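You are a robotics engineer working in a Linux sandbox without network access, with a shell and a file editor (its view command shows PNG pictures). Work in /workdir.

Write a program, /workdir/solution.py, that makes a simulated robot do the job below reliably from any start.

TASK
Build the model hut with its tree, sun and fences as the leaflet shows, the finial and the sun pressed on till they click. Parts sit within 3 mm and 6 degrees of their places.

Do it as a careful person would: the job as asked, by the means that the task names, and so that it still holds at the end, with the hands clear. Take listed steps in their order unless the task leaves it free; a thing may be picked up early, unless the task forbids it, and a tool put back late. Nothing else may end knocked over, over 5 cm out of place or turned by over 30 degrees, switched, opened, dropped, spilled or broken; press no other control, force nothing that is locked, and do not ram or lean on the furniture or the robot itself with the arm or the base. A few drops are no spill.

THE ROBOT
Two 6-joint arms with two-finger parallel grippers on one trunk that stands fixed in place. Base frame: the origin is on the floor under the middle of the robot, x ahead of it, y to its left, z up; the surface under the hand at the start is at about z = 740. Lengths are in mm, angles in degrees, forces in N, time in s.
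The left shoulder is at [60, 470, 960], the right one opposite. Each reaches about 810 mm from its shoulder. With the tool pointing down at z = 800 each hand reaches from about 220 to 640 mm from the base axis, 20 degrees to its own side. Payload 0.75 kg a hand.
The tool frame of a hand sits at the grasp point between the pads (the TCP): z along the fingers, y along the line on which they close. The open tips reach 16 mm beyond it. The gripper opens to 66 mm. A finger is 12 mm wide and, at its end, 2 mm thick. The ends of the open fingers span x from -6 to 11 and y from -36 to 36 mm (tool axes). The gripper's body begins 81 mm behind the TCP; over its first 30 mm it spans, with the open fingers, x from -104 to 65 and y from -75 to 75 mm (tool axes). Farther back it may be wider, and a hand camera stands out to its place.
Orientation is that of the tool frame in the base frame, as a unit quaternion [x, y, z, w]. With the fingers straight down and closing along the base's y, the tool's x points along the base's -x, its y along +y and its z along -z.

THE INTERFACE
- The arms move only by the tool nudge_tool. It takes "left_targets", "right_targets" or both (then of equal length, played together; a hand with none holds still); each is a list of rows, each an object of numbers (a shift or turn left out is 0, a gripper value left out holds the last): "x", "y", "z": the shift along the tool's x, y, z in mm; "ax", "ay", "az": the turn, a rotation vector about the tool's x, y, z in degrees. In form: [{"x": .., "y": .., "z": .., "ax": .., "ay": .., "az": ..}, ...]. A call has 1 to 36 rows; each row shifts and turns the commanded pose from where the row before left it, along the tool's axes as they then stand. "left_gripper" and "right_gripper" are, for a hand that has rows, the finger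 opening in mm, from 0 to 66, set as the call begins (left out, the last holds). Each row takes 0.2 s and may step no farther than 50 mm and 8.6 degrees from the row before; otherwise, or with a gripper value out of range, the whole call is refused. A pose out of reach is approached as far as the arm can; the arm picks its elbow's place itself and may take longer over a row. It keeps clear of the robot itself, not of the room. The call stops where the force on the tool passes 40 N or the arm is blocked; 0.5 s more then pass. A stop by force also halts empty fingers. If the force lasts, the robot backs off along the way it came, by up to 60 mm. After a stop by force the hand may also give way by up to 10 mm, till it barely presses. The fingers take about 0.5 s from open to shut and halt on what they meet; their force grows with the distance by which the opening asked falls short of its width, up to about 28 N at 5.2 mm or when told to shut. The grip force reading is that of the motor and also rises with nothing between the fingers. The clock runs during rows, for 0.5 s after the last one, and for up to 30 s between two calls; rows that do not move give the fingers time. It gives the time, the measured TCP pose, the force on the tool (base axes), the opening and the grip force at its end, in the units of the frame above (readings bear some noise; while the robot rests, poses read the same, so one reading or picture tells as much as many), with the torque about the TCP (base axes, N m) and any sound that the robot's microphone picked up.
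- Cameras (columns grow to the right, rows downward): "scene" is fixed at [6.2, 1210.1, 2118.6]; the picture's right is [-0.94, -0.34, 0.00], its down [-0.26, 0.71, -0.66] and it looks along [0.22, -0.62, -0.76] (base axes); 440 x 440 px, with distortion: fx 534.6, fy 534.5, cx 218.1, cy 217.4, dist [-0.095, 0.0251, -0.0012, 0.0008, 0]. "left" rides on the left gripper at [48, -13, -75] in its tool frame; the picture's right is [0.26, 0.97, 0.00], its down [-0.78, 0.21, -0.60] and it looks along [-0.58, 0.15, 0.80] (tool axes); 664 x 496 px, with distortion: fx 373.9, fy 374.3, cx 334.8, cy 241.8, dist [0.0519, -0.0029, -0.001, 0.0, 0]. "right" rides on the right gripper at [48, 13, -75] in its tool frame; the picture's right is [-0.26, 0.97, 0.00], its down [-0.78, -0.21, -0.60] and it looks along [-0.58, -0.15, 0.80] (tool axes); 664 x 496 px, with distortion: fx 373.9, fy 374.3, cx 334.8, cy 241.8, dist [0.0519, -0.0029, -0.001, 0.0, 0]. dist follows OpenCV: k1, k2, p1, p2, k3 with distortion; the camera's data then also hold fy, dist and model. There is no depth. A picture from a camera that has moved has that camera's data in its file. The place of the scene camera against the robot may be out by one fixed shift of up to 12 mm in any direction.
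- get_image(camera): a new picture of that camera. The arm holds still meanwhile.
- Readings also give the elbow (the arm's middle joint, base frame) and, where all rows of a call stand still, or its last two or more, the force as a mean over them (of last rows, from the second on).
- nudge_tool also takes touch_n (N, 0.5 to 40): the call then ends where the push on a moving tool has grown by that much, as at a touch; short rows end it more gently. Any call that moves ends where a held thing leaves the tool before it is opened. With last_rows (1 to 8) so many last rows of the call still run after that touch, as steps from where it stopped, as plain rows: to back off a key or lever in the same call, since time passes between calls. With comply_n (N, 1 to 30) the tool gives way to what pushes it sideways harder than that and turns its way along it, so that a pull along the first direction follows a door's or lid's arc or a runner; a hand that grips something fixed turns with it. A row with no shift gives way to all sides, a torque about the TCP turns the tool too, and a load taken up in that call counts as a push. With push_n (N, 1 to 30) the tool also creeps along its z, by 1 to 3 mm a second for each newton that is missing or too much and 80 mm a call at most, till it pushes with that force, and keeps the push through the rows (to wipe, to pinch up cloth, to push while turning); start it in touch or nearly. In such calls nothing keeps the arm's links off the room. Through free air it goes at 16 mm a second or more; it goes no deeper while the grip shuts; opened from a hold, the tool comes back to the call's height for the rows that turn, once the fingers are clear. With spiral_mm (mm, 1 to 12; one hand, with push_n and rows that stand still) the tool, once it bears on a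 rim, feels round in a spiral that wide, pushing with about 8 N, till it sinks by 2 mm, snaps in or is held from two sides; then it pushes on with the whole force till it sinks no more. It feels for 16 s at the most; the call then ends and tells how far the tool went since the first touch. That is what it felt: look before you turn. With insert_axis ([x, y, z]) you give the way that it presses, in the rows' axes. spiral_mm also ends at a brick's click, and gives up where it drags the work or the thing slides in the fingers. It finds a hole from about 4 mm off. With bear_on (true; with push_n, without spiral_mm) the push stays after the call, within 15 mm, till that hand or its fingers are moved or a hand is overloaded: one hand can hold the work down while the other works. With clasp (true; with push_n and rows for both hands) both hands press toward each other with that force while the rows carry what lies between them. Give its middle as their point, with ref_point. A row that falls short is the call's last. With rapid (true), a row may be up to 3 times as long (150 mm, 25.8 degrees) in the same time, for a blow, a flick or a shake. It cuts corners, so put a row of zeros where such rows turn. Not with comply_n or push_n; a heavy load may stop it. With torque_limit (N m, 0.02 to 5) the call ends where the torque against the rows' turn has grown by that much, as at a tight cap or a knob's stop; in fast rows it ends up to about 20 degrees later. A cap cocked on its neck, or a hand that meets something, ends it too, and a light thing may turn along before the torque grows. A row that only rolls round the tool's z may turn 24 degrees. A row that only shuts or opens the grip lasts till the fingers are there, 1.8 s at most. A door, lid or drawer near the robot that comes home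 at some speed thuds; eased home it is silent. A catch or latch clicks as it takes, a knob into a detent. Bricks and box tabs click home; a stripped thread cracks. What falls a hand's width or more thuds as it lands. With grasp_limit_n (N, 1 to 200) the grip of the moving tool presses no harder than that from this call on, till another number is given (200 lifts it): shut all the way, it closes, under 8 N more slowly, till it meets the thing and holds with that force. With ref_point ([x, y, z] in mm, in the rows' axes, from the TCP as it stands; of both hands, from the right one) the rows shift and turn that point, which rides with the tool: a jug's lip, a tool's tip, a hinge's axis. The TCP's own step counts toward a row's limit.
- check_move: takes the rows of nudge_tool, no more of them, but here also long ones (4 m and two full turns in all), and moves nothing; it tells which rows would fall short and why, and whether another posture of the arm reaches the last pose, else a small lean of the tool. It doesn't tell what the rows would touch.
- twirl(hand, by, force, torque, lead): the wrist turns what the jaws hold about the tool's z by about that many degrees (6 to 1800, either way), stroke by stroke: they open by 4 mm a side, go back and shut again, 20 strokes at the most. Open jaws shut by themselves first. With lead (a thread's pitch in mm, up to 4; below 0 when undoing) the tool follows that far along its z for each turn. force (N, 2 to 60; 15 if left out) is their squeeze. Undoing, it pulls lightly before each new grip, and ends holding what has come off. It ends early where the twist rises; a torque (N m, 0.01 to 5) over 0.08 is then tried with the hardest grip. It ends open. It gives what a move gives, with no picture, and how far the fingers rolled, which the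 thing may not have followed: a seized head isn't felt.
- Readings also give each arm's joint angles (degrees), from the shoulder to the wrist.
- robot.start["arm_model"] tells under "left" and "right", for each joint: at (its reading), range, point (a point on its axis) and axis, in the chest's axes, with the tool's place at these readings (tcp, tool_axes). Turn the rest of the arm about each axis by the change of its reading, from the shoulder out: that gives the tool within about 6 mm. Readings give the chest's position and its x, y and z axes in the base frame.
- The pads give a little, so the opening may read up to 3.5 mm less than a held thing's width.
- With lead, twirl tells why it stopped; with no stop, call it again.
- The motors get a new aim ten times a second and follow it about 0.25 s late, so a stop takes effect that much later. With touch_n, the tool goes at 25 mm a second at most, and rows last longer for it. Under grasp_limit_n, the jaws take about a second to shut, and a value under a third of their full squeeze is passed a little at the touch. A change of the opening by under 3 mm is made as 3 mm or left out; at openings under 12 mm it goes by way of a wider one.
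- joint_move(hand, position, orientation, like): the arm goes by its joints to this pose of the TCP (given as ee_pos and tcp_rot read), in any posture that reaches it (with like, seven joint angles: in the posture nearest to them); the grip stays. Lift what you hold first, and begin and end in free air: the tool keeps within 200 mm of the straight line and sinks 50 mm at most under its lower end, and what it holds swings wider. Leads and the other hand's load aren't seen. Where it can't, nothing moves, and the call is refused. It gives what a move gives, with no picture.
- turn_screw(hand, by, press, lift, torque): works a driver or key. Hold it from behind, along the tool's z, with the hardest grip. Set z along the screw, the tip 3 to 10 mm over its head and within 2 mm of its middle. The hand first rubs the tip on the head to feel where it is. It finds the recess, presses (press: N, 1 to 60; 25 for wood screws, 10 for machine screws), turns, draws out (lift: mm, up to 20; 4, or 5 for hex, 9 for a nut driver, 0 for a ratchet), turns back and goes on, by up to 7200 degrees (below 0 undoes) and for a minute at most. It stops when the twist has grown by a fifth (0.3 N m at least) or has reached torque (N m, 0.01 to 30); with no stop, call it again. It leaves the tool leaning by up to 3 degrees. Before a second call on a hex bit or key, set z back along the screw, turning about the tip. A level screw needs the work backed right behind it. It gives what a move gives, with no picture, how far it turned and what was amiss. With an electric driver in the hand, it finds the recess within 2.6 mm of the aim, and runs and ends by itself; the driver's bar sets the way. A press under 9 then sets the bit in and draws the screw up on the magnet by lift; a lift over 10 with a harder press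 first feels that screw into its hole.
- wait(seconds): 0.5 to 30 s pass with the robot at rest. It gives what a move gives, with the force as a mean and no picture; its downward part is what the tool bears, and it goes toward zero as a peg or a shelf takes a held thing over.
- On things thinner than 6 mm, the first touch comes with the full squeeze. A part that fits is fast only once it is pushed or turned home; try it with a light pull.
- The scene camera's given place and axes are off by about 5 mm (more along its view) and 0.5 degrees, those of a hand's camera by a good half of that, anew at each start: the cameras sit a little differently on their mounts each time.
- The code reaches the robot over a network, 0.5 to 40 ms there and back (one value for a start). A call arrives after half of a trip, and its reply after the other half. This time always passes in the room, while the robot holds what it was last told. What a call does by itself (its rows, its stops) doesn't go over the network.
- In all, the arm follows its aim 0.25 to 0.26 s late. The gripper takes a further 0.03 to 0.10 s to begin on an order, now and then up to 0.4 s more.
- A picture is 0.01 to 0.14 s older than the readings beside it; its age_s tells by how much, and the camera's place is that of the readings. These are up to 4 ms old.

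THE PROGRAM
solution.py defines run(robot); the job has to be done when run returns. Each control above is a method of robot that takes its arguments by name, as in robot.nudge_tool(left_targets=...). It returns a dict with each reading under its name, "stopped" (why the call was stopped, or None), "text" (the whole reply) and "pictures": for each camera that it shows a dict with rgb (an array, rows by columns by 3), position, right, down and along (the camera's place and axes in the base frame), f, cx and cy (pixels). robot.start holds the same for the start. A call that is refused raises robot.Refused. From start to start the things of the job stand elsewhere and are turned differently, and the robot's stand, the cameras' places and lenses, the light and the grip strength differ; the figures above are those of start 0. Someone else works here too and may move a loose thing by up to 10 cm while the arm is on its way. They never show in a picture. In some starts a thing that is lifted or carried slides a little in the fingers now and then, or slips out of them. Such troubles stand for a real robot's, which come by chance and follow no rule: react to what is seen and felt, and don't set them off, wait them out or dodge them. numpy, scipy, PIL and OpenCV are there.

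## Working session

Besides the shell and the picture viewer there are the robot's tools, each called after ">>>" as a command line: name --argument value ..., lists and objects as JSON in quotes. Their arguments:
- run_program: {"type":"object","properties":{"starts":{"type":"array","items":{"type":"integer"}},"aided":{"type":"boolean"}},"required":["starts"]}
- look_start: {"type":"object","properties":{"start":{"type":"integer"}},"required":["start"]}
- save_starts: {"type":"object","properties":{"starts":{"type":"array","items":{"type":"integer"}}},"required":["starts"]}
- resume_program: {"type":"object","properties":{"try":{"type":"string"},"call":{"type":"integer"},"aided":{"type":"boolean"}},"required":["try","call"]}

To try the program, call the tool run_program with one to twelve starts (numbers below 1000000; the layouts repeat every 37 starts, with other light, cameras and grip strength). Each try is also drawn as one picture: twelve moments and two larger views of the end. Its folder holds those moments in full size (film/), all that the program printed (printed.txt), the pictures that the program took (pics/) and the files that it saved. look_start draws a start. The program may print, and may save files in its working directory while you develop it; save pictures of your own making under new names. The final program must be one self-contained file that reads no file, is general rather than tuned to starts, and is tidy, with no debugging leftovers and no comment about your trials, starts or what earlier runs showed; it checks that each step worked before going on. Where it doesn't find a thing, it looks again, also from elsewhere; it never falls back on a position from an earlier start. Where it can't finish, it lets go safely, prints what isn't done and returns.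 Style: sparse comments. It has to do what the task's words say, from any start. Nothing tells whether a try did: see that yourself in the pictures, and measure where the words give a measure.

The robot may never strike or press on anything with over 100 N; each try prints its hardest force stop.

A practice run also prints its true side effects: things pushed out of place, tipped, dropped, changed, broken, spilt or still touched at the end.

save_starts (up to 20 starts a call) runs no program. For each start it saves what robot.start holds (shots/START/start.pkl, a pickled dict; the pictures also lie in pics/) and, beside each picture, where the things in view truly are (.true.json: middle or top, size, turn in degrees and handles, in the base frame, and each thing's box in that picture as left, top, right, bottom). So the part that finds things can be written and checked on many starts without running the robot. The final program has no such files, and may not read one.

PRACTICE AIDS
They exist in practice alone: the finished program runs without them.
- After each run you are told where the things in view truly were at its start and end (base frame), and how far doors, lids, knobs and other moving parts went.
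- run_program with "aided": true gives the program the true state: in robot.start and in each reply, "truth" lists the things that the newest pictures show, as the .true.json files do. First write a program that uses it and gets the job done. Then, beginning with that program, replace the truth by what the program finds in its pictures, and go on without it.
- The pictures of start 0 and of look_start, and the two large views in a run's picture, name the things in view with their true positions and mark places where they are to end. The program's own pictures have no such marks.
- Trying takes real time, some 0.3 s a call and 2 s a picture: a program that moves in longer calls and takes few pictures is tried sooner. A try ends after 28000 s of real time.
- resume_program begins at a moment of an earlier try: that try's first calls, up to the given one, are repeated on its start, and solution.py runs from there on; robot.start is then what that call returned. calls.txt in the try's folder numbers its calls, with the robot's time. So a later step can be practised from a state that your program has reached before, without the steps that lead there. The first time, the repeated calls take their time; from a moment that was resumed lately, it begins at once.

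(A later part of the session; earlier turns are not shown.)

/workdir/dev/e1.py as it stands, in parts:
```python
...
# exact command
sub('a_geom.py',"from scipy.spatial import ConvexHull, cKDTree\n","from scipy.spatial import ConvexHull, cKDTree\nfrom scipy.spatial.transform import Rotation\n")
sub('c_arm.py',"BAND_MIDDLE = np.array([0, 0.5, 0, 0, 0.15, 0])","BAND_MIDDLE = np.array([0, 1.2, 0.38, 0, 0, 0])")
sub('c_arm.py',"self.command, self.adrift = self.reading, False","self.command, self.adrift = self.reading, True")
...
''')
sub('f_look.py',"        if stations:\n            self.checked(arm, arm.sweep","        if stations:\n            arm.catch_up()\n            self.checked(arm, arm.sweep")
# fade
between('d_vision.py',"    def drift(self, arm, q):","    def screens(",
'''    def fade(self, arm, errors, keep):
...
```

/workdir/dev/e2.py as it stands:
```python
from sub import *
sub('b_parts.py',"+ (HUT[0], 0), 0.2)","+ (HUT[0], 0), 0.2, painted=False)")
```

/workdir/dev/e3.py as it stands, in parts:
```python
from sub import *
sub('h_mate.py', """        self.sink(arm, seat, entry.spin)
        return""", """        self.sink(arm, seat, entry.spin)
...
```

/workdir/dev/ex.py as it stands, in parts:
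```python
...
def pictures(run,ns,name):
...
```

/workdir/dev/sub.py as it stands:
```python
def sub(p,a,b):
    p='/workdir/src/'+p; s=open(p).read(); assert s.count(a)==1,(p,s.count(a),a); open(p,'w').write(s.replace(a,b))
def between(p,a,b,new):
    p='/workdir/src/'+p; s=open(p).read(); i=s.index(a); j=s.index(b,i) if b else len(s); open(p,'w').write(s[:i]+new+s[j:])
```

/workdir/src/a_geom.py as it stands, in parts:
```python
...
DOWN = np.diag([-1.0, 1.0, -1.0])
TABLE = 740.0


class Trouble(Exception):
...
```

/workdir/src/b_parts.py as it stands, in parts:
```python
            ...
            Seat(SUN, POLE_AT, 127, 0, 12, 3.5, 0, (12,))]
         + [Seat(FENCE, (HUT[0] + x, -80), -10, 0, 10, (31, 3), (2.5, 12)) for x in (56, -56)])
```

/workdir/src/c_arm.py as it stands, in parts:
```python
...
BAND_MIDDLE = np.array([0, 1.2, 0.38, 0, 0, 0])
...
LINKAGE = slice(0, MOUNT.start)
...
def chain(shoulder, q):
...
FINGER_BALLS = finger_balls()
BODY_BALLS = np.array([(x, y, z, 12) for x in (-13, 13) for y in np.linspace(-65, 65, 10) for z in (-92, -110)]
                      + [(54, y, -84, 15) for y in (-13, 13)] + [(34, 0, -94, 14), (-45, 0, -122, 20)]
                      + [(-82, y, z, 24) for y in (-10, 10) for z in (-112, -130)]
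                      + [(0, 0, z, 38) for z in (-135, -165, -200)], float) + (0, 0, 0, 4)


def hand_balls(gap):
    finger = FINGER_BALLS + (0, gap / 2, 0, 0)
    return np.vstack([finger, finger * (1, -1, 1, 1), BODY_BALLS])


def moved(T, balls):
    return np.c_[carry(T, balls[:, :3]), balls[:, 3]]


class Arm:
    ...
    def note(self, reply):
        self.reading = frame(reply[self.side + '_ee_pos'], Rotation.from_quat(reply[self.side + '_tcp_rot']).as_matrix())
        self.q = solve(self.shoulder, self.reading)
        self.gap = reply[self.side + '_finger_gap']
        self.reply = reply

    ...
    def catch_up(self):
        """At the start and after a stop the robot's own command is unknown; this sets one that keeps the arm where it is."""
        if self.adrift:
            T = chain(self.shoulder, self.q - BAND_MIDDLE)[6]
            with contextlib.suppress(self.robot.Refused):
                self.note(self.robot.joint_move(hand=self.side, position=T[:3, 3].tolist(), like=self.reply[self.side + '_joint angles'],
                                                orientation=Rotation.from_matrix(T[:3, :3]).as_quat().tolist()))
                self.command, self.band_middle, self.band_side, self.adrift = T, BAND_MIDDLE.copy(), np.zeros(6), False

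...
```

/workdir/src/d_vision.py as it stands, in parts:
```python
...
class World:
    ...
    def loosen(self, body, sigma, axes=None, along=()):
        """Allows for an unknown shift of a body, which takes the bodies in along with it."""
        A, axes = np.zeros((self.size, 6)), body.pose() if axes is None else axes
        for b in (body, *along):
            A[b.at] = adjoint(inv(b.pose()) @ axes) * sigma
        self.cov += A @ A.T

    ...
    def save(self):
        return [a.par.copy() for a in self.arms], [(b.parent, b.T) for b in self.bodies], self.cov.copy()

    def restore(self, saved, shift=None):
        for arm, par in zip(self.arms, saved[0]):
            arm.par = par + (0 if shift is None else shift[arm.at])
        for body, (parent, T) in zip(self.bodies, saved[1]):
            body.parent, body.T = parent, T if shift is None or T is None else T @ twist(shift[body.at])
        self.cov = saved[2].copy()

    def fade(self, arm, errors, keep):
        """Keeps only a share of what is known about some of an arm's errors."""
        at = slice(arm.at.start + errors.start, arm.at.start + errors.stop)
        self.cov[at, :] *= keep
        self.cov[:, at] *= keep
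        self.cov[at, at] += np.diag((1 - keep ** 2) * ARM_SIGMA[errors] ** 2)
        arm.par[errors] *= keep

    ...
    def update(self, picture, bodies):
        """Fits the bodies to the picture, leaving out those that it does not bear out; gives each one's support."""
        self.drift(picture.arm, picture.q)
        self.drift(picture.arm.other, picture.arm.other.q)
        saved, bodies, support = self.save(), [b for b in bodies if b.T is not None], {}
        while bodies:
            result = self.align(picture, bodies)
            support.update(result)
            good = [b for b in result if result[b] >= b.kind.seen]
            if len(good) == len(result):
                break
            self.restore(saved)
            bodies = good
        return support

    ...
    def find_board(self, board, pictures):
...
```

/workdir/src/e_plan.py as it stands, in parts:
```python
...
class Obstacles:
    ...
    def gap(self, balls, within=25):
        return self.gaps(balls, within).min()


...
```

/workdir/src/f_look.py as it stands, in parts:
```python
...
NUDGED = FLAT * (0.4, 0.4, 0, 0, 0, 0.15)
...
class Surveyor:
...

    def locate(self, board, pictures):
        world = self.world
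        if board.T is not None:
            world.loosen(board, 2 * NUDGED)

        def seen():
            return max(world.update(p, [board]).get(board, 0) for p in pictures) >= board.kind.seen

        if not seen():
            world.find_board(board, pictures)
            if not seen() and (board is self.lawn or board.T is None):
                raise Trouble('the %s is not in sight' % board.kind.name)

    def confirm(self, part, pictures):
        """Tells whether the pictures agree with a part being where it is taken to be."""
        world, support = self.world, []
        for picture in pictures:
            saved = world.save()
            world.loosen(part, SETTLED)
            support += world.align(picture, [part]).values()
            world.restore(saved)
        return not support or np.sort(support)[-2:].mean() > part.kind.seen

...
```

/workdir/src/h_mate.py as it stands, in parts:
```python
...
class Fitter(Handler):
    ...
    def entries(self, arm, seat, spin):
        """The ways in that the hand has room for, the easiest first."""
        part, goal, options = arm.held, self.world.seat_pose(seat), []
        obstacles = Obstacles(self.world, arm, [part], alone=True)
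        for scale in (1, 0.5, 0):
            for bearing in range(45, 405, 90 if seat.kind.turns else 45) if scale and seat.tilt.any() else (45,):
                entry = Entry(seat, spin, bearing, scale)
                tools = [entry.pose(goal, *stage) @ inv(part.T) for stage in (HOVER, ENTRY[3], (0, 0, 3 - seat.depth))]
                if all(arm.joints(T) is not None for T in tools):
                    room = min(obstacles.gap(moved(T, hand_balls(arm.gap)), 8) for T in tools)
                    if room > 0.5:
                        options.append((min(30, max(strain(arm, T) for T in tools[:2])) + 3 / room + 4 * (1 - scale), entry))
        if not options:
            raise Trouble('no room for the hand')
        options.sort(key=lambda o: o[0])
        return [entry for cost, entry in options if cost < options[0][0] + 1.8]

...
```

```bash
cd /workdir; cat src/z_debug.py; ls dev; cat dev/cal.py dev/reg2.py dev/lib.py dev/b.sh dev/final.sh
```

```text
import pickle, time, os, traceback, functools
np.set_printoptions(precision=2, suppress=True, linewidth=220)
LOG = open('log.txt', 'w', buffering=1); T0 = time.time(); COUNT = [0, 0]
def log(*a): print('%4d %4.0f' % (COUNT[1], time.time() - T0), *a, file=LOG)
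def dump(w):
    ix = lambda p: None if p is None else ('a', w.arms.index(p)) if isinstance(p, Arm) else ('b', w.bodies.index(p))
    return dict(arms=[{k: (ix(v) if k == 'held' else {a: b for a, b in v.items() if a != 'pictures'} if k == 'reply' else v.copy() if hasattr(v, 'copy') else v) for k, v in vars(a).items() if k not in ('robot', 'other')} for a in w.arms],
                bodies=[(ix(b.parent), b.T, (b in w.filled.values(), b.sure)) for b in w.bodies], filled={SEATS.index(s): w.bodies.index(p) for s, p in w.filled.items()}, cov=w.cov.copy(), leaflet=w.leaflet and w.leaflet[1])
def undump(w, d):
    ix = lambda p: None if p is None else (w.arms if p[0] == 'a' else w.bodies)[p[1]]
    for a, v in zip(w.arms, d['arms']): vars(a).update(v); a.held = ix(v['held']); a.par = a.par.copy()
    for b, (p, T, placed) in zip(w.bodies, d['bodies']): b.parent, b.T, (_, b.sure) = ix(p), T, placed or (False, False)
    w.filled = {SEATS[k]: w.bodies[i] for k, i in d.get('filled', {}).items()}
    w.cov = d['cov'].copy()
    if d['leaflet'] is not None: w.leaflet = (LEAFLET, d['leaflet'])
class Counting:
    def __init__(s, robot): s.r, s.start, s.Refused = robot, robot.start, robot.Refused
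    def __getattr__(s, name):
        def call(**k):
            r = getattr(s.r, name)(**k); COUNT[1] += 1
            if name == 'get_image': s.image = r
            if name != 'get_image' and (r.get('stopped') or any(w in r['text'] for w in ('out of reach', 'click', 'thud', 'ound', 'crack'))):
                log('REPLY', r.get('stopped'), [l for l in r['text'].split('\n') if not l.startswith(('left_', 'right_', 'chest', 't:'))])
            return r
        return call
os.makedirs('dbg', exist_ok=True)
_picture = Surveyor.picture
def picture(self, arm):
    p = _picture(self, arm); COUNT[0] += 1; p.n = COUNT[0]
    data = dict(self.robot.image['pictures'][arm.side]); data['rgb'] = cv2.imencode('.png', data['rgb'])[1]
    d = dump(self.world); d['cov'] = d['cov'].astype(np.float32)
    pickle.dump(dict(side=arm.side, data=data, state=d), open('dbg/%03d.pkl' % p.n, 'wb'))
    return p
Surveyor.picture = picture
def save_fit(w, p):
    if hasattr(p, 'n'): pickle.dump([(b.pose() if b.T is not None else None) for b in w.bodies] + [p.pose(), p.arm.eye()], open('dbg/%03d.fit' % p.n, 'wb'))
def short(name): return ''.join(w[0] for w in name.split()) if ' ' in name else name[:3]
_update = World.update
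def update(self, p, bodies):
    r = _update(self, p, bodies); save_fit(self, p)
    log('   pic', getattr(p, 'n', 0), p.arm.side[0], ' '.join('%s:%.0f' % (short(b.kind.name), 100 * v) for b, v in r.items()))
    return r
World.update = update
def after(cls, name, note):
    f = getattr(cls, name)
    def g(self, *a, **k):
        r = f(self, *a, **k); note(self, r, *a, **k); return r
    setattr(cls, name, g)
def before(cls, name, note):
    f = getattr(cls, name)
    def g(self, *a, **k):
        note(self, *a, **k); return f(self, *a, **k)
    setattr(cls, name, g)
def pose_text(T): return '%s yaw %.0f tilt %.1f' % (T[:3, 3].round(1), heading(T[:3, 0]), angle(T[:3, 2], UP))
def rel(self, seat, part, nominal=False):
    T = inv(self.lawn.pose() @ seat.T if nominal else self.world.seat_pose(seat)) @ part.pose(); yaw = heading(T[:3, 0]); k = part.kind.turns
    return untwist(T @ turn(rz(-round(yaw * k / 360) * 360 / k if k else -yaw)))
after(Surveyor, 'refit', lambda s, r, pics, *a, **k: [save_fit(s.world, p) for p in pics])
before(Handler, 'take', lambda s, part, g: log('TAKE', part.kind.name, g.arm.side, 'cost %.1f' % g.cost, 'lean %.0f' % angle(g.tool[:3, 2], -UP), carry(g.tool, PAD), g.width, g.open_start, g.open_end, 'from', pose_text(part.pose()), 'to', g.goal[:3, 3].round(), 'pic', COUNT[0] + 1))
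after(Handler, 'close_on', lambda s, hold, part, g: log(' closed', g.arm.gap, g.arm.reply[g.arm.side + '_grasp_force'], untwist(hold @ g.tool)))
after(Handler, 'take', lambda s, r, part, g: log(' held', g.arm.gap, untwist(part.T @ g.tool)))
after(Handler, 'set_down', lambda s, r, *a: log(' set down'))
before(Handler, 'put_away', lambda s, arm: log('PUT AWAY', arm.held.kind.name))
before(Handler, 'slide_lawn', lambda s, goal: log('SLIDE', pose_text(s.lawn.pose()), 'to', pose_text(goal)))
after(Handler, 'slide_lawn', lambda s, r, goal: log(' slid', pose_text(s.lawn.pose())))
before(Surveyor, 'survey', lambda s: log('SURVEY', s.rounds + 1, 'pic', COUNT[0] + 1))
after(Surveyor, 'examine', lambda s, r, part, place: log('EXAMINE', part.kind.name, r, place.round(), pose_text(part.pose()) if part.T is not None else None, 'pic', COUNT[0]))
SEAT = [None]
before(Fitter, 'shove', lambda s, arm, T: log(' SHOVE', arm.side, (T - arm.pose())[:3, 3]))
after(Fitter, 'shove', lambda s, r, arm, T: log(' shoved', (T - arm.pose())[:3, 3]))
after(Handler, 'lower', lambda s, r, arm, T, slack: log('    lower', r, (arm.pose() - T)[:3, 3], arm.reply[arm.side + '_force']))
after(Fitter, 'measure', lambda s, r, seat: log('MEASURE', seat.kind.name, *[(inv(s.lawn.pose() @ k.T) @ s.world.filled[k].pose() @ frame(k.kind.shape.middle))[:2, 3] for k in s.world.stack(seat)], 'pic', COUNT[0]))
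def _seen(s, r, arm, pictures=(), seat=None):
    seat = SEAT[0]
    if pictures: log(' sight %.2f' % r, 'hold', untwist(turn(DOWN) @ arm.held.T)[:3], 'rel', rel(s, seat, arm.held), 'seat', (inv(s.lawn.pose() @ seat.T) @ s.world.seat_pose(seat))[:3, 3], 'pic', COUNT[0])
    elif r < 0.6: log(' weak hold %.2f' % r, 'pic', COUNT[0])
after(Handler, 'see_held', _seen)
before(Fitter, 'mate', lambda s, arm, seat, g: SEAT.__setitem__(0, seat))
after(Fitter, 'enter', lambda s, r, arm, seat, e: log(' ENTER', short(seat.kind.name), r, e.way, e.tilt, rel(s, seat, arm.held)))
before(Fitter, 'press', lambda s, arm, T, f: log(' PRESS', arm.side, 'lean %.0f' % angle(T[:3, 2], -UP), f))
after(Fitter, 'recheck', lambda s, r, seat: log('RECHECK', seat.kind.name, r))
after(Fitter, 'lock', lambda s, r, seat: log('LOCK', r))
after(Fitter, 'gauge', lambda s, r, arm, part, seat: log('GAUGE', seat.kind.name, '%.2f' % r, rel(s, seat, part), 'misfit %.2f' % part.misfit(s.lawn.pose() @ seat.T), 'pic', COUNT[0]))
after(Builder, 'inspect', lambda s, r: log('INSPECT', ' '.join('%s:%.2f' % (short(seat.kind.name), p.misfit(s.lawn.pose() @ seat.T)) for seat, p in s.world.filled.items())))
before(Builder, 'fill', lambda s, seat: checkpoint(s, 'seat%d' % SEATS.index(seat)))
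before(Builder, 'lock', lambda s, seat: checkpoint(s, 'lock%d' % SEATS.index(seat)))
_build = Builder.build
def build(self):
    try: _build(self)
    except Exception as e:
        where = ' < '.join(f.name for f in traceback.extract_tb(e.__traceback__)[::-1] if f.name not in ('g', 'build'))
        log('TROUBLE', e, '|', where if isinstance(e, Trouble) else traceback.format_exc(), 'pic', COUNT[0]); checkpoint(self, 'trouble%d' % self.rounds); raise
Builder.build = build
TRACE = [None]
_enter = Fitter.enter
def enter(self, arm, seat, e):
    TRACE[0] = (self, seat)
    try: return _enter(self, arm, seat, e)
    finally: TRACE[0] = None
Fitter.enter = enter
def traced(arm, r, poses, **k):
    if TRACE[0] and arm.held:
        s, seat = TRACE[0]; S = inv(s.world.seat_pose(seat)); log('    at', rel(s, seat, arm.held), 'err', carry(S, arm.held.pose()[:3, 3]) - carry(S, (poses[-1] @ arm.held.T)[:3, 3]), 'F', arm.reply[arm.side + '_force'])
    elif 'lead' in k and np.any(k['lead']): log('    lead', k['lead'], 'err', arm.pose()[:3, 3] - poses[-1][:3, 3], 'F', arm.reply.get(arm.side + '_mean force'), arm.reply[arm.side + '_force'], arm.gap)
after(Arm, 'trace', traced)
SERVO = open('servo.pkl', 'ab', buffering=0)
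_follow = Arm.follow
def follow(arm, path, lead=None, **k):
    q0, side0, m = arm.q, arm.band_side.copy(), arm.band_middle.copy()
    r = _follow(arm, path, lead, **k)
    pickle.dump(dict(call=COUNT[1], arm=arm.side, q0=q0, side0=side0, side=arm.band_side.copy(), m=m, path=np.array(path), lead=lead, q=arm.q, aim=solve(arm.shoulder, arm.command), done=r, rest=k.get('rest', 0), held=arm.held and arm.held.kind.name, F=arm.reply[arm.side + '_force']), SERVO)
    return r
Arm.follow = follow
def checkpoint(self, name):
    d = dump(self.world); d['job'] = dict(rounds=self.rounds, slides_left=self.slides_left); d['locked'] = [SEATS.index(s) for s in self.locked]
    pickle.dump(d, open('dbg/%d.state' % COUNT[1], 'wb')); log('   CHECKPOINT', name, 'call', COUNT[1])
def resumed(robot, run, call, skip=True):
    c = Counting(robot); d = pickle.load(open('/workdir/runs/%s/dbg/%d.state' % (run, call), 'rb'))
    c.start = pickle.load(open('/workdir/shots/0/start.pkl', 'rb')); h = Builder(c); c.start = robot.start
    COUNT[1] = call; undump(h.world, d); vars(h).update(d.get('job', dict(rounds=1, lawn_moves=5))); h.slides_left = d['job'].get('slides_left', 5 - d['job'].get('lawn_moves', 0)); h.locked = {SEATS[k]: True for k in d.get('locked', [11])}
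    for a in h.arms: a.note(robot.start)
    if skip: h.survey = lambda f=h.survey, n=[]: f() if n else n.append(1)
    return h
_run = run
def run(robot): _run(Counting(robot))
def go_on(h):
    globals()['Builder'] = lambda robot: h
    _run(h.robot)
b.sh
ba.py
base0.py
cal.py
col.py
core0.py
dry.py
e1.py
e2.py
e3.py
e30.py
e31.py
e32.py
ex.py
ex2.py
ex3.py
f1.py
f2.py
f3.py
f4.py
f5.py
f6.py
f7.py
fen.py
final.sh
fing.pkl
fing.py
fing2.py
fit.py
fric.py
fric2.py
fric3.py
geo1.pkl
geo1.py
geo2.py
geo2c.pkl
geo3.pkl
geo3.py
hue.py
hue2.py
kin1.py
lawsup.py
lay.py
lg.sh
lib.py
mont.py
q.py
q2.py
q3.py
q4.py
q5.py
q6.py
q7.py
r2.py
reach.py
rect.py
reg.py
reg2.py
room.py
s.sh
sub.py
sv.py
sv2.py
sv3.py
sv4.py
t1.py
t1b.py
t2.py
t3.py
t4.py
tidy1.py
v.py
vs.py
from lib import *
def pics(run,ns):
    w,_=load(run,ns[-1],False); out=[]
    for n in ns:
        d=pickle.load(open(f'/workdir/runs/{run}/dbg/{n:03d}.pkl','rb')); d['data']['rgb']=cv2.imdecode(d['data']['rgb'],1)
        arm=w.arms[d['side']=='right']; p=Picture(arm,d['data']); p.gap=d['state']['arms'][d['side']=='right']['gap']; out.append(p)
    arm=out[0].arm; g=np.vstack([p.table_colour() for p in out]); arm.balance=np.median(g/g[:,1:2],0).astype(np.float32)
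    for p in out[:3]: w.see_fingers(p)
    return w,out
if __name__=='__main__':
  for run in sorted(glob.glob('/workdir/runs/03[079]_*/dbg/011.pkl')):
    run=run.split('/')[-3]; L=open(f'/workdir/runs/{run}/log.txt').read().split('\n')[:40]
    ns=sorted({int(l.split()[3]) for l in L if ' pic ' in l and l.split()[2]=='pic' and l.split()[4]=='r' and int(l.split()[0])<27})
    w,P=pics(run,ns); saved=w.save(); out=[]
    for p in P[:3]:
        out.append(w.update(p,[w.lawn]).get(w.lawn,0)); w.restore(saved)
    print(run,ns,np.array(out),np.array([w.update(p,[w.lawn]).get(w.lawn,0) for p in P[:3]]))
from lib import *
for n in (22,24,31,33,37,39,43,45,52,66,68):
    out=[]
    for keep in (0.95,0.9,0.7,0):
        w,p=load('039_start46',n,False); w.drift(p.arm,p.q); w.fade(p.arm,LINKAGE,keep); w.loosen(w.lawn,FLAT*(4,4,0,0,0,1.5))
        s=w.save(); a=w.align(p,[w.lawn]).get(w.lawn,0); w.restore(s); b=w.align(p,w.boards).get(w.lawn,0); out.append('%.2f/%.2f'%(a,b))
    print(n,out)
import sys,pickle,glob,time,os; sys.path.insert(0,'/workdir/dev')
from mont import mont
for f in sorted(glob.glob('/workdir/src/[a-s]_*.py')): exec(compile(open(f).read(),f,'exec'))
np.set_printoptions(precision=2,suppress=True,linewidth=200)
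class Fake:
    def __init__(s,start): s.start=start
def overlay(w,pic,bodies=None,scale=1,crop=None):
    im=cv2.resize(pic.rgb[:,:,::-1],None,fx=scale,fy=scale,interpolation=cv2.INTER_CUBIC)
    for b in (w.known() if bodies is None else bodies):
        for u,v in (w.marks(pic,b,w.screens(pic,w.known())).uv+.5)*scale-.5: cv2.circle(im,(int(round(u*4)),int(round(v*4))),3,(255,0,255),-1,cv2.LINE_AA,2)
    return im if crop is None else im[crop[1]*scale:crop[3]*scale,crop[0]*scale:crop[2]*scale]
def names(sup): return ' '.join('%s:%.2f'%(b.kind.name,v) for b,v in sup.items())
def pose_str(T): return '%s yaw %.1f tilt %.1f'%(T[:3,3].round(1),heading(T[:3,0]),angle(T[:3,2],UP))
_z=open('/workdir/src/z_debug.py').read()
exec(_z[_z.index('def dump'):_z.index('class Counting')])
def load(run,n,fit=True):
    d=pickle.load(open(f'/workdir/runs/{run}/dbg/{n:03d}.pkl','rb'))
    if d['data']['rgb'].ndim<3: d['data']['rgb']=cv2.imdecode(d['data']['rgb'],1)
    st={**d['state']['arms'][0]['reply'],'pictures':{'left':d['data'],'right':d['data']}}
    w=World(Fake(st)); undump(w,d['state']); w.cov=w.cov.astype(float); arm=w.arms[d['side']=='right']; p=Picture(arm,d['data'])
    f=f'/workdir/runs/{run}/dbg/{n:03d}.fit'
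    if fit and os.path.exists(f):
        F=pickle.load(open(f,'rb'))
        for b,T in zip(w.bodies,F): b.parent,b.T=None,T
        p.pose=lambda: F[-2]
    return w,p
#!/bin/sh
cd /workdir; cat src/[a-s]_*.py src/z_debug.py src/$1 > solution.py; python -m py_compile solution.py && echo built
#!/bin/sh
cd /workdir; python - <<'PY'
import glob
open('solution.py','w').write('\n\n\n'.join(open(f).read().strip('\n') for f in sorted(glob.glob('src/[a-s]_*.py')))+'\n')
PY
python -m py_compile solution.py && python -c "import solution" && echo final built; wc solution.py
```

```bash
cd /workdir/dev; cat > /tmp/ed1.py <<'EOF'
from sub import *
between('f_look.py', "    def locate(self, board, pictures):", "    def confirm(self", '''    def fit_board(self, board, pictures):
        """Fits a board to the pictures, the clearest first; gives their support, from the least up."""
        world, saved = self.world, self.world.save()

        def trial(picture):
            support = world.update(picture, [board]).get(board, 0)
            world.restore(saved)
            return support

        return np.sort([world.update(p, [board]).get(board, 0) for p in sorted(pictures, key=trial, reverse=True)])

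    def locate(self, board, pictures):
        """Finds a board; where it fits badly, allows for its having been moved and for the arm's errors being misjudged."""
        world = self.world
        if board.T is not None:
            world.loosen(board, 2 * NUDGED)
        saved, best = world.save(), (-1,)
        for keep, search in itertools.product((1, 0) if board is self.lawn else (1,), (False, True)):
            world.fade(pictures[0].arm, LINKAGE, keep)
            if search:
                world.find_board(board, pictures)
            support = self.fit_board(board, pictures)
            if support[-2:].mean() > best[0] + 0.05:
                best = support[-2:].mean(), support[-1], world.save()
            world.restore(saved)
            if best[0] > board.kind.seen + 0.13:
                break
        if best[1] >= board.kind.seen:
            world.restore(best[2])
        elif board is self.lawn or board.T is None:
            raise Trouble('the %s is not in sight' % board.kind.name)

''')
sub('d_vision.py', '''        saved, bodies, support = self.save(), [b for b in bodies if b.T is not None], {}
''', '''        saved, bodies, support = self.save(), [b for b in bodies if b.T is not None], {}
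''')
EOF
cat sub.py; sed -n 1,60p reg.py; cat fen.py | head -30
```

```text
def sub(p,a,b):
    p='/workdir/src/'+p; s=open(p).read(); assert s.count(a)==1,(p,s.count(a),a); open(p,'w').write(s.replace(a,b))
def between(p,a,b,new):
    p='/workdir/src/'+p; s=open(p).read(); i=s.index(a); j=s.index(b,i) if b else len(s); open(p,'w').write(s[:i]+new+s[j:])
from lib import *
import re
def regain(w,p,keep=0.9,sig=FLAT*(4,4,0,0,0,1.5)):
    w.fade(p.arm,LINKAGE,keep); w.loosen(w.lawn,sig); return w.align(p,[w.lawn]).get(w.lawn,0)
for run in sys.argv[1:]:
    best={}
    for l in open(f'/workdir/runs/{run}/log.txt'):
        m=re.match(r'\s*(\d+)\s+\d+\s+pic (\d+) ([lr]) law:(\d+)',l)
        if m: best[int(m[2])]=max(best.get(int(m[2]),0),int(m[4]))
    out=[]
    for n,s in best.items():
        if s<72 and n>11 and len(out)<25:
            w,p=load(run,n,False); w.drift(p.arm,p.q); P0=inv(w.lawn.pose())@p.pose(); c=[m.count for b,m,_ in w.sightings(p,[w.lawn])]
            r=regain(w,p); d=untwist(inv(P0)@inv(w.lawn.pose())@p.pose())
            out.append('%d%s(%s) %d>%d'%(n,p.arm.side[0],c and c[0],s,100*r)+(' [%.1fmm %.1fdeg]'%(norm(d[:3]),norm(d[3:])) if r>0.72 else ''))
    print(run,'; '.join(out))
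import re,glob,collections
C=collections.Counter()
for run in sorted(glob.glob('/workdir/runs/0[23]*/log.txt')):
    if run.split('/')[-2][:3]<'026': continue
    take=None;k=0;last=[]
    for l in open(run):
        if 'TAKE' in l:
            m=re.search(r'TAKE (.*) (left|right) cost (\S+) lean (\d+) \[(.*?)\]',l); take=m.groups(); k=0
        elif ' ENTER ' in l:
            m=re.search(r'ENTER (\S+) (True|False) \[(.*?)\] \[(.*?)\]',l)
            if m[1]=='fen':
                g=' '.join(take[4].split())
                C[('fen',k==0,'grip '+g,'way '+' '.join(m[3].split()),'tilt '+' '.join(m[4].split())),m[2]]+=1
            C[(m[1],k==0),m[2]]+=1
            k+=1
for key in sorted({k for k,_ in C},key=str): print(key,C[key,'True'],'ok',C[key,'False'],'fail')
```

```bash
cd /workdir/dev; cat >> /tmp/ed1.py <<'EOF'
sub('b_parts.py', '(31, 3), (2.5, 12))', '(31, 3), (5, 12))')
sub('a_geom.py', 'TABLE = 740.0\n', 'TABLE = 740.0\n')
sub('c_arm.py', '''(-135, -165, -200)], float) + (0, 0, 0, 4)


def hand_balls(gap):
    finger = FINGER_BALLS + (0, gap / 2, 0, 0)
    return np.vstack([finger, finger * (1, -1, 1, 1), BODY_BALLS])
''', '''(-135, -165, -200)], float)


def hand_balls(gap, margin=4):
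    finger = FINGER_BALLS + (0, gap / 2, 0, 0)
    return np.vstack([finger, finger * (1, -1, 1, 1), BODY_BALLS + (0, 0, 0, margin)])
''')
sub('c_arm.py', '''            T = chain(self.shoulder, self.q - BAND_MIDDLE)[6]
            with contextlib.suppress(self.robot.Refused):
                self.note(self.robot.joint_move(hand=self.side, position=T[:3, 3].tolist(), like=self.reply[self.side + '_joint angles'],
                                                orientation=Rotation.from_matrix(T[:3, :3]).as_quat().tolist()))
''', '''            T, like = chain(self.shoulder, self.q - BAND_MIDDLE)[6], self.reply[self.side + '_joint angles']
            with contextlib.suppress(self.robot.Refused):
                self.note(self.robot.joint_move(hand=self.side, position=T[:3, 3].tolist(), like=like,
                                                orientation=Rotation.from_matrix(T[:3, :3]).as_quat().tolist()))
''')
sub('h_mate.py', 'obstacles.gap(moved(T, hand_balls(arm.gap)), 8)', 'obstacles.gap(moved(T, hand_balls(arm.gap, 1)), 8)')
EOF
PYTHONPATH=. python /tmp/ed1.py && grep -n "BODY_BALLS" ../src/*.py; python fen.py | grep fen; cd ..; dev/b.sh t_all.py
```

```text
../src/c_arm.py:93:BODY_BALLS = np.array([(x, y, z, 12) for x in (-13, 13) for y in np.linspace(-65, 65, 10) for z in (-92, -110)]
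../src/c_arm.py:101:    return np.vstack([finger, finger * (1, -1, 1, 1), BODY_BALLS + (0, 0, 0, margin)])
('fen', False) 23 ok 7 fail
('fen', False, 'grip -25.5 0. 35.', 'way -1. -1.', 'tilt 1.25 6.') 1 ok 1 fail
('fen', False, 'grip -25.5 0. 35.', 'way -1. -1.', 'tilt 2.5 12.') 1 ok 0 fail
('fen', False, 'grip -25.5 0. 35.', 'way -1. 1.', 'tilt 1.25 6.') 1 ok 0 fail
('fen', False, 'grip -25.5 0. 35.', 'way 1. -1.', 'tilt 1.25 6.') 1 ok 0 fail
('fen', False, 'grip -25.5 0. 35.', 'way 1. 1.', 'tilt 1.25 6.') 0 ok 2 fail
('fen', False, 'grip -8.5 0. 30.', 'way -1. -1.', 'tilt 1.25 6.') 1 ok 1 fail
('fen', False, 'grip -8.5 0. 30.', 'way -1. -1.', 'tilt 2.5 12.') 8 ok 0 fail
('fen', False, 'grip -8.5 0. 30.', 'way -1. 1.', 'tilt 2.5 12.') 1 ok 0 fail
('fen', False, 'grip -8.5 0. 30.', 'way 1. -1.', 'tilt 1.25 6.') 0 ok 2 fail
('fen', False, 'grip -8.5 0. 30.', 'way 1. -1.', 'tilt 2.5 12.') 4 ok 1 fail
('fen', False, 'grip 0. 0. 31.', 'way -1. -1.', 'tilt 2.5 12.') 1 ok 0 fail
('fen', False, 'grip 0. 0. 31.', 'way 1. -1.', 'tilt 1.25 6.') 1 ok 0 fail
('fen', False, 'grip 25.5 0. 35.', 'way -1. -1.', 'tilt 1.25 6.') 1 ok 0 fail
('fen', False, 'grip 25.5 0. 35.', 'way -1. -1.', 'tilt 2.5 12.') 1 ok 0 fail
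('fen', False, 'grip 25.5 0. 35.', 'way 1. -1.', 'tilt 2.5 12.') 1 ok 0 fail
('fen', True) 57 ok 27 fail
('fen', True, 'grip -25.5 0. 35.', 'way -1. -1.', 'tilt 2.5 12.') 1 ok 2 fail
('fen', True, 'grip -25.5 0. 35.', 'way -1. 1.', 'tilt 1.25 6.') 1 ok 0 fail
('fen', True, 'grip -25.5 0. 35.', 'way -1. 1.', 'tilt 2.5 12.') 1 ok 1 fail
('fen', True, 'grip -25.5 0. 35.', 'way 1. -1.', 'tilt 2.5 12.') 5 ok 1 fail
('fen', True, 'grip -8.5 0. 30.', 'way -1. -1.', 'tilt 2.5 12.') 3 ok 4 fail
('fen', True, 'grip -8.5 0. 30.', 'way -1. 1.', 'tilt 1.25 6.') 3 ok 0 fail
('fen', True, 'grip -8.5 0. 30.', 'way -1. 1.', 'tilt 2.5 12.') 1 ok 0 fail
('fen', True, 'grip -8.5 0. 30.', 'way 1. -1.', 'tilt 1.25 6.') 0 ok 1 fail
('fen', True, 'grip -8.5 0. 30.', 'way 1. -1.', 'tilt 2.5 12.') 13 ok 13 fail
('fen', True, 'grip 0. 0. 31.', 'way -1. -1.', 'tilt 1.25 6.') 1 ok 1 fail
('fen', True, 'grip 0. 0. 31.', 'way -1. -1.', 'tilt 2.5 12.') 1 ok 0 fail
('fen', True, 'grip 0. 0. 31.', 'way -1. 1.', 'tilt 2.5 12.') 0 ok 1 fail
('fen', True, 'grip 0. 0. 31.', 'way 1. -1.', 'tilt 2.5 12.') 3 ok 0 fail
('fen', True, 'grip 25.5 0. 35.', 'way -1. -1.', 'tilt 1.25 6.') 0 ok 1 fail
('fen', True, 'grip 25.5 0. 35.', 'way -1. -1.', 'tilt 2.5 12.') 16 ok 1 fail
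('fen', True, 'grip 25.5 0. 35.', 'way 1. -1.', 'tilt 2.5 12.') 7 ok 1 fail
('fen', True, 'grip 25.5 0. 35.', 'way 1. 1.', 'tilt 1.25 6.') 1 ok 0 fail
built
```

>>> run_program --starts '[46,66,45,54]'

```text
start 46: the program ran to its end; ended at 1414 s after 759 calls; force stops 0; side effects: none; picture: runs/040_start46/film.png
truly, at the start (base frame, mm): model lawn middle [457.0, 85.0, 753.0], turned -86.0 degrees; grooved corner post middle [296.0, 489.0, 789.0], turned -88.0 degrees; grooved corner post middle [298.0, 433.0, 789.0], turned -88.0 degrees; grooved corner post middle [300.0, 377.0, 789.0], turned -88.0 degrees; grooved corner post middle [302.0, 321.0, 789.0], turned -88.0 degrees; door wall middle [435.0, 465.0, 783.0], turned -88.0 degrees; window wall middle [439.0, 355.0, 783.0], turned -88.0 degrees; plain wall middle [510.0, 468.0, 783.0], turned -88.0 degrees; plain wall middle [514.0, 358.0, 783.0], turned -88.0 degrees; picket fence middle [363.0, 462.0, 770.0], turned -88.0 degrees; picket fence middle [367.0, 352.0, 770.0], turned -88.0 degrees; large roof tier middle [495.0, -191.0, 772.0], turned -94.0 degrees; medium roof tier middle [342.0, -172.0, 776.0], turned -94.0 degrees; small roof tier middle [315.0, -298.0, 775.0], turned -94.0 degrees; tree trunk middle [403.0, -331.0, 801.0], turned -94.0 degrees; large tree crown middle [461.0, -323.0, 769.0], turned -94.0 degrees
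truly, at the end (base frame, mm): model lawn middle [325.0, 72.0, 753.0], turned -93.0 degrees; grooved corner post middle [299.0, 53.0, 795.0], turned -4.0 degrees; grooved corner post middle [304.0, 138.0, 795.0], turned -93.0 degrees; grooved corner post middle [389.0, 133.0, 795.0], turned 177.0 degrees; door wall middle [302.0, 95.0, 801.0], turned -94.0 degrees; plain wall middle [347.0, 135.0, 801.0], turned -3.0 degrees; picket fence middle [250.0, 154.0, 778.0], turned 87.0 degrees; picket fence middle [243.0, 43.0, 778.0], turned -93.0 degrees; large roof tier middle [345.0, 92.0, 850.0], turned -95.0 degrees; medium roof tier middle [345.0, 92.0, 875.0], turned -125.0 degrees; small roof tier middle [345.0, 92.0, 897.0], turned -154.0 degrees; large tree crown middle [359.0, -38.0, 839.0], turned -64.0 degrees; small tree crown middle [359.0, -38.0, 863.0], turned -64.0 degrees; sun pole middle [404.0, 196.0, 829.0], turned -122.0 degrees; roof finial middle [345.0, 92.0, 912.0], turned 61.0 degrees; wooden sun middle [404.0, 196.0, 909.0], turned -45.0 degrees
The model is built.

start 66: the program ran to its end; ended at 1607 s after 857 calls; force stops 0; side effects: none; picture: runs/040_start66/film.png
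truly, at the start (base frame, mm): model lawn middle [459.0, 95.0, 753.0], turned -163.0 degrees; grooved corner post middle [364.0, 546.0, 789.0], turned -97.0 degrees; grooved corner post middle [357.0, 491.0, 789.0], turned -97.0 degrees; grooved corner post middle [350.0, 435.0, 789.0], turned -97.0 degrees; grooved corner post middle [342.0, 379.0, 789.0], turned -97.0 degrees; door wall middle [497.0, 500.0, 783.0], turned -97.0 degrees; window wall middle [483.0, 390.0, 783.0], turned -97.0 degrees; plain wall middle [571.0, 490.0, 783.0], turned -97.0 degrees; plain wall middle [557.0, 381.0, 783.0], turned -97.0 degrees; picket fence middle [426.0, 509.0, 770.0], turned -97.0 degrees; picket fence middle [412.0, 400.0, 770.0], turned -97.0 degrees; large roof tier middle [530.0, -154.0, 772.0], turned -88.0 degrees; medium roof tier middle [376.0, -151.0, 776.0], turned -88.0 degrees; small roof tier middle [363.0, -280.0, 775.0], turned -88.0 degrees; tree trunk middle [454.0, -302.0, 801.0], turned -88.0 degrees; large tree crown middle [511.0, -288.0, 769.0], turned -88.0 degrees
truly, at the end (base frame, mm): model lawn middle [430.0, 133.0, 753.0], turned -162.0 degrees; grooved corner post middle [403.0, 150.0, 795.0], turned -72.0 degrees; grooved corner post middle [483.0, 176.0, 795.0], turned -162.0 degrees; grooved corner post middle [429.0, 69.0, 795.0], turned 18.0 degrees; grooved corner post middle [510.0, 96.0, 795.0], turned 108.0 degrees; door wall middle [443.0, 163.0, 801.0], turned 18.0 degrees; window wall middle [416.0, 110.0, 801.0], turned 108.0 degrees; plain wall middle [470.0, 83.0, 801.0], turned -162.0 degrees; picket fence middle [479.0, 233.0, 778.0], turned 18.0 degrees; picket fence middle [372.0, 198.0, 778.0], turned -162.0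 degrees; large roof tier middle [456.0, 121.0, 850.0], turned -102.0 degrees; medium roof tier middle [455.0, 122.0, 875.0], turned -146.0 degrees; small roof tier middle [456.0, 122.0, 897.0], turned 47.0 degrees; tree trunk middle [340.0, 61.0, 809.0], turned -57.0 degrees; large tree crown middle [340.0, 62.0, 839.0], turned -42.0 degrees; small tree crown middle [340.0, 61.0, 863.0], turned -170.0 degrees
The model is built.

start 45: the program ran to its end; ended at 1424 s after 679 calls; force stops 0; side effects: none; picture: runs/040_start45/film.png
truly, at the start (base frame, mm): model lawn middle [430.0, -12.0, 753.0], turned 80.0 degrees; grooved corner post middle [302.0, 379.0, 789.0], turned -90.0 degrees; grooved corner post middle [302.0, 323.0, 789.0], turned -90.0 degrees; grooved corner post middle [302.0, 267.0, 789.0], turned -90.0 degrees; grooved corner post middle [302.0, 211.0, 789.0], turned -90.0 degrees; door wall middle [440.0, 350.0, 783.0], turned -90.0 degrees; window wall middle [440.0, 240.0, 783.0], turned -90.0 degrees; plain wall middle [515.0, 350.0, 783.0], turned -90.0 degrees; plain wall middle [515.0, 240.0, 783.0], turned -90.0 degrees; picket fence middle [368.0, 350.0, 770.0], turned -90.0 degrees; picket fence middle [368.0, 240.0, 770.0], turned -90.0 degrees; large roof tier middle [484.0, -299.0, 772.0], turned -90.0 degrees; medium roof tier middle [330.0, -291.0, 776.0], turned -90.0 degrees; small roof tier middle [312.0, -419.0, 775.0], turned -90.0 degrees; tree trunk middle [402.0, -445.0, 801.0], turned -90.0 degrees; large tree crown middle [460.0, -433.0, 769.0], turned -90.0 degrees
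truly, at the end (base frame, mm): model lawn middle [332.0, -5.0, 753.0], turned 85.0 degrees; grooved corner post middle [351.0, -71.0, 795.0], turned 85.0 degrees; grooved corner post middle [267.0, -64.0, 795.0], turned -5.0 degrees; plain wall middle [308.0, -68.0, 801.0], turned -5.0 degrees; picket fence middle [368.0, 350.0, 770.0], turned -90.0 degrees; picket fence middle [368.0, 240.0, 770.0], turned -90.0 degrees; large roof tier middle [313.0, -27.0, 851.0], turned -47.0 degrees; medium roof tier middle [314.0, -27.0, 876.0], turned -47.0 degrees; small roof tier middle [313.0, -27.0, 898.0], turned -31.0 degrees; tree trunk middle [402.0, -445.0, 801.0], turned -90.0 degrees; large tree crown middle [460.0, -433.0, 769.0], turned -90.0 degrees; small tree crown middle [600.0, -341.0, 753.0], turned -178.0 degrees; sun pole middle [478.0, 295.0, 821.0], turned -90.0 degrees; roof finial middle [402.0, -397.0, 771.0], turned -90.0 degrees; wooden sun middle [402.0, 260.0, 773.0], turned 5.0 degrees; hut roof board middle [410.0, -345.0, 749.0], turned -90.0 degrees
Looking again: the small roof is not where it was.
Looking again: the small roof is not where it was.
Looking again: the small roof is not where it was.
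Looking again: the small roof is not where it was.
Looking again: the small roof is not where it was.
Looking again: the small roof is not where it was.
Not done: a finial is not in place; a pole is not in place; a trunk is not in place; a large crown is not in place; a small crown is not in place; a sun is not in place; a fence is not in place; a fence is not in place.

start 54: the program ran to its end; ended at 1515 s after 802 calls; force stops 0; side effects: none; picture: runs/040_start54/film.png
truly, at the start (base frame, mm): model lawn middle [478.0, 56.0, 753.0], turned -85.0 degrees; grooved corner post middle [334.0, 515.0, 789.0], turned -85.0 degrees; grooved corner post middle [339.0, 459.0, 789.0], turned -85.0 degrees; grooved corner post middle [344.0, 403.0, 789.0], turned -85.0 degrees; grooved corner post middle [350.0, 348.0, 789.0], turned -85.0 degrees; door wall middle [474.0, 499.0, 783.0], turned -85.0 degrees; window wall middle [484.0, 390.0, 783.0], turned -85.0 degrees; plain wall middle [549.0, 506.0, 783.0], turned -85.0 degrees; plain wall middle [559.0, 397.0, 783.0], turned -85.0 degrees; picket fence middle [402.0, 492.0, 770.0], turned -85.0 degrees; picket fence middle [413.0, 383.0, 770.0], turned -85.0 degrees; large roof tier middle [534.0, -199.0, 772.0], turned -90.0 degrees; medium roof tier middle [380.0, -191.0, 776.0], turned -90.0 degrees; small roof tier middle [362.0, -319.0, 775.0], turned -90.0 degrees; tree trunk middle [452.0, -345.0, 801.0], turned -90.0 degrees; large tree crown middle [512.0, -382.0, 763.0], turned -52.0 degrees
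truly, at the end (base frame, mm): model lawn middle [367.0, 54.0, 753.0], turned -83.0 degrees; grooved corner post middle [346.0, 31.0, 795.0], turned 7.0 degrees; grooved corner post middle [336.0, 115.0, 795.0], turned -83.0 degrees; grooved corner post middle [429.0, 41.0, 795.0], turned 97.0 degrees; grooved corner post middle [419.0, 125.0, 795.0], turned -173.0 degrees; window wall middle [387.0, 36.0, 801.0], turned -173.0 degrees; plain wall middle [378.0, 120.0, 801.0], turned 7.0 degrees; picket fence middle [279.0, 122.0, 778.0], turned -83.0 degrees; picket fence middle [292.0, 11.0, 778.0], turned -83.0 degrees; large roof tier middle [383.0, 78.0, 851.0], turned -55.0 degrees; medium roof tier middle [383.0, 78.0, 876.0], turned 170.0 degrees; small roof tier middle [382.0, 79.0, 898.0], turned -159.0 degrees; tree trunk middle [420.0, -48.0, 809.0], turned -68.0 degrees; large tree crown middle [420.0, -48.0, 839.0], turned 86.0 degrees; small tree crown middle [420.0, -48.0, 863.0], turned -57.0 degrees; sun pole middle [424.0, 190.0, 829.0], turned -114.0 degrees
The model is built.
```

```bash
cd /workdir; grep -v '   pic' runs/040_start45/log.txt | awk '$1>=150' | grep -v "    at\|lead" | cut -c1-230 | tail -75
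```

```text
 279  435  sight 0.93 hold [-13.34   0.08 -66.56] rel [ 0.13 -1.21 64.18  0.16  0.15  0.46] seat [ 0.99 -0.07 -0.18] pic 76
 282  444  sight 0.91 hold [-13.51   0.11 -66.3 ] rel [-0.65 -1.46 60.1  -0.2  -0.34  0.27] seat [ 1.58 -0.14 -0.21] pic 78
 286  455  sight 0.93 hold [-13.43   0.12 -66.36] rel [-1.6  -1.59 43.34 -0.07  0.06  0.5 ] seat [ 1.71  0.25 -0.21] pic 80
 293  469  ENTER dw True [1. 1.] [3.5 0. ] [-1.75 -1.17  0.58  0.03  0.05  1.07]
 297  476 GAUGE door wall 0.93 [-2.26 -1.75  0.81  0.01  0.59  0.47] misfit 0.32 pic 82
 297  476    CHECKPOINT seat7 call 297
 297  477 TAKE window wall left cost 1.5 lean 0 [ 0.  0. 60.] 6 22 22 from [438.3 240.3 748. ] yaw 90 tilt 0.0 to [314.  18. 766.] pic 83
 305  490  closed 4.8 26.0 [ 0.12 -0.   -0.18 -0.    0.08  0.  ]
 307  493  held 4.8 [ 0.04  0.03 -0.18  1.29  0.43  0.  ]
 311  505  sight 0.86 hold [ -3.39  -0.14 -66.46] rel [-0.42 -1.1  94.9  -0.97 -3.04  0.46] seat [-0.07 -0.03  0.11] pic 86
 321  519  sight 0.86 hold [ -3.4   -0.03 -66.41] rel [-0.87  0.02 62.07  0.   -0.2   0.03] seat [-0.27 -0.11  0.11] pic 88
 328  534  ENTER ww True [-1.  1.] [3.5 0. ] [ 0.03  0.13  0.07  0.22  0.17 -0.26]
 332  542 GAUGE window wall 0.84 [-0.92  0.17  0.37  0.23  0.55 -0.18] misfit 0.26 pic 90
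 332  542    CHECKPOINT seat8 call 332
 332  543 TAKE large roof right cost 2.0 lean 0 [ 0.   0.  34.5] 37 53 53 from [ 482.  -297.4  758. ] yaw -0 tilt 0.0 to [311. -24. 836.] pic 91
 341  558  closed 35.2 26.7 [-0.19 -0.02 -1.16 -0.15  0.13  0.01]
 343  562  held 35.2 [-0.21  0.31 -1.81  0.07 -0.16 -0.08]
 347  579  sight 0.79 hold [ -2.19   0.32 -39.65] rel [-0.9   1.7  28.36 -0.15  0.29  0.  ] seat [ 0.95 -1.53  0.29] pic 94
 356  592  ENTER lr True [0.71 0.71] [0 0] [ 1.06 -0.76  0.63 -0.14 -0.31 -0.  ]
 360  599 GAUGE large roof 0.77 [-0.05 -0.07  0.42 -0.14 -0.28 -0.  ] misfit 0.67 pic 96
 365  609 MEASURE large roof [ 1.52 -1.94] pic 98
 374  624  closed 35.2 26.5 [ 0.63 -0.    1.34 -0.01 -0.06  0.03]
 374  624  SHOVE left [-2.64 -1.89  1.82]
 379  632  shoved [-0.46  1.31 -0.1 ]
 386  649 MEASURE large roof [-1.43 -0.7 ] pic 101
 386  649    CHECKPOINT seat9 call 386
 386  651 TAKE medium roof right cost 2.6 lean 0 [ 0.  0. 35.] 23 39 39 from [ 326.7 -289.   758. ] yaw -0 tilt 0.0 to [311. -26. 857.] pic 102
 392  662  closed 23.0 25.8 [-0.3   0.04  0.23  0.24 -0.05 -0.25]
 394  665  held 23.0 [-0.29 -0.07 -0.47 -0.04 -0.2  -0.21]
 398  679  sight 0.74 hold [ -2.1   -0.03 -41.41] rel [ 1.2   1.66 31.94  0.19  0.45 -0.  ] seat [-2.16 -0.31  0.54] pic 105
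 409  696  ENTER mr True [0.71 0.71] [0 0] [ 1.05 -0.22  0.64 -0.12 -0.25 -0.  ]
 413  704 GAUGE medium roof 0.62 [-0.04 -0.15  0.42 -0.03 -0.02 -0.  ] misfit 0.78 pic 107
 418  714 MEASURE medium roof [-1.41 -0.51] [-1.42 -0.76] pic 109
 418  714    CHECKPOINT seat10 call 418
 418  715 TAKE small roof right cost 1.7 lean 0 [ 0.  0. 33.] 12 28 28 from [ 308.8 -417.   758. ] yaw -0 tilt 0.0 to [311. -26. 880.] pic 110
 424  723  closed 11.5 26.1 [-0.29 -0.04  0.93 -0.22  0.04  0.39]
 426  726  held 11.5 [-0.49  0.05 -0.06 -0.06 -0.09  0.41]
 430  736  sight 0.76 hold [ -2.05   0.12 -40.02] rel [ 0.14  0.98 29.24  0.58  0.28 -0.  ] seat [-2.12 -0.73  1.05] pic 113
 440  749  ENTER sr True [0.71 0.71] [0 0] [ 0.59 -0.66  0.12 -0.2   0.02 -0.  ]
 444  756 GAUGE small roof 0.80 [-0.03 -0.14 -0.15  0.17  0.12 -0.  ] misfit 0.80 pic 115
 449  767 MEASURE small roof [-1.13 -0.52] [-1.43 -0.82] [-1.41 -1.13] pic 117
 452  776 TROUBLE the small roof is not where it was | close_on < straighten pic 118
 452  776    CHECKPOINT trouble1 call 452
 453  778 SURVEY 2 pic 119
 482  833 EXAMINE small roof True [311. -26. 898.] [311.7 -26.4 880.5] yaw 84 tilt 0.5 pic 132
 486  844 MEASURE small roof [-1.29 -0.46] [-1.53 -0.69] [-1.58 -1.25] pic 134
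 489  853 TROUBLE the small roof is not where it was | close_on < straighten pic 135
 489  853    CHECKPOINT trouble2 call 489
 490  854 SURVEY 3 pic 136
 519  908 EXAMINE small roof False [312. -26. 898.] [311.6 -26.1 880.6] yaw -66 tilt 0.3 pic 149
 525  927 EXAMINE small roof False [ 664. -552.  757.] [311.6 -26.1 880.6] yaw -66 tilt 0.3 pic 152
 530  947 MEASURE small roof [2.27 0.78] [2.82 0.94] [3.53 0.98] pic 154
 533  955 TROUBLE the small roof is not where it was | close_on < straighten pic 155
 533  955    CHECKPOINT trouble3 call 533
 534  956 SURVEY 4 pic 156
 563 1003 EXAMINE small roof True [310. -21. 898.] [309.8 -21.  881.2] yaw 85 tilt 1.1 pic 169
 567 1010 MEASURE medium roof [2.43 0.79] [2.93 1.04] pic 171
 571 1021 MEASURE medium roof [2.3  0.83] [2.89 1.01] pic 173
 576 1033 MEASURE small roof [2.27 0.87] [2.83 1.12] [3.6  1.19] pic 175
 579 1041 TROUBLE the small roof is not where it was | close_on < straighten pic 176
 579 1041    CHECKPOINT trouble4 call 579
 580 1042 SURVEY 5 pic 177
 611 1093 EXAMINE small roof True [310. -21. 898.] [309.8 -20.8 881. ] yaw 85 tilt 0.9 pic 191
 615 1101 MEASURE medium roof [2.26 0.83] [2.87 1.14] pic 193
 619 1112 MEASURE medium roof [2.38 0.74] [2.98 1.07] pic 195
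 623 1120 MEASURE small roof [2.41 0.72] [3.01 1.03] [3.69 1.  ] pic 197
 626 1127 TROUBLE the small roof is not where it was | close_on < straighten pic 198
 626 1127    CHECKPOINT trouble5 call 626
 627 1128 SURVEY 6 pic 199
 656 1175 EXAMINE small roof False [310. -21. 898.] [309.8 -20.8 880.9] yaw -65 tilt 0.8 pic 212
 662 1196 EXAMINE small roof False [ 668. -556.  757.] [309.9 -20.8 880.9] yaw -65 tilt 0.8 pic 215
 669 1217 EXAMINE small roof False [200. 240. 781.] [309.8 -20.8 880.9] yaw -65 tilt 0.8 pic 218
 674 1229 MEASURE small roof [-1.67 -0.81] [-1.19 -0.55] [-1.25 -0.73] pic 220
 677 1236 TROUBLE the small roof is not where it was | close_on < straighten pic 221
 677 1236    CHECKPOINT trouble6 call 677
```

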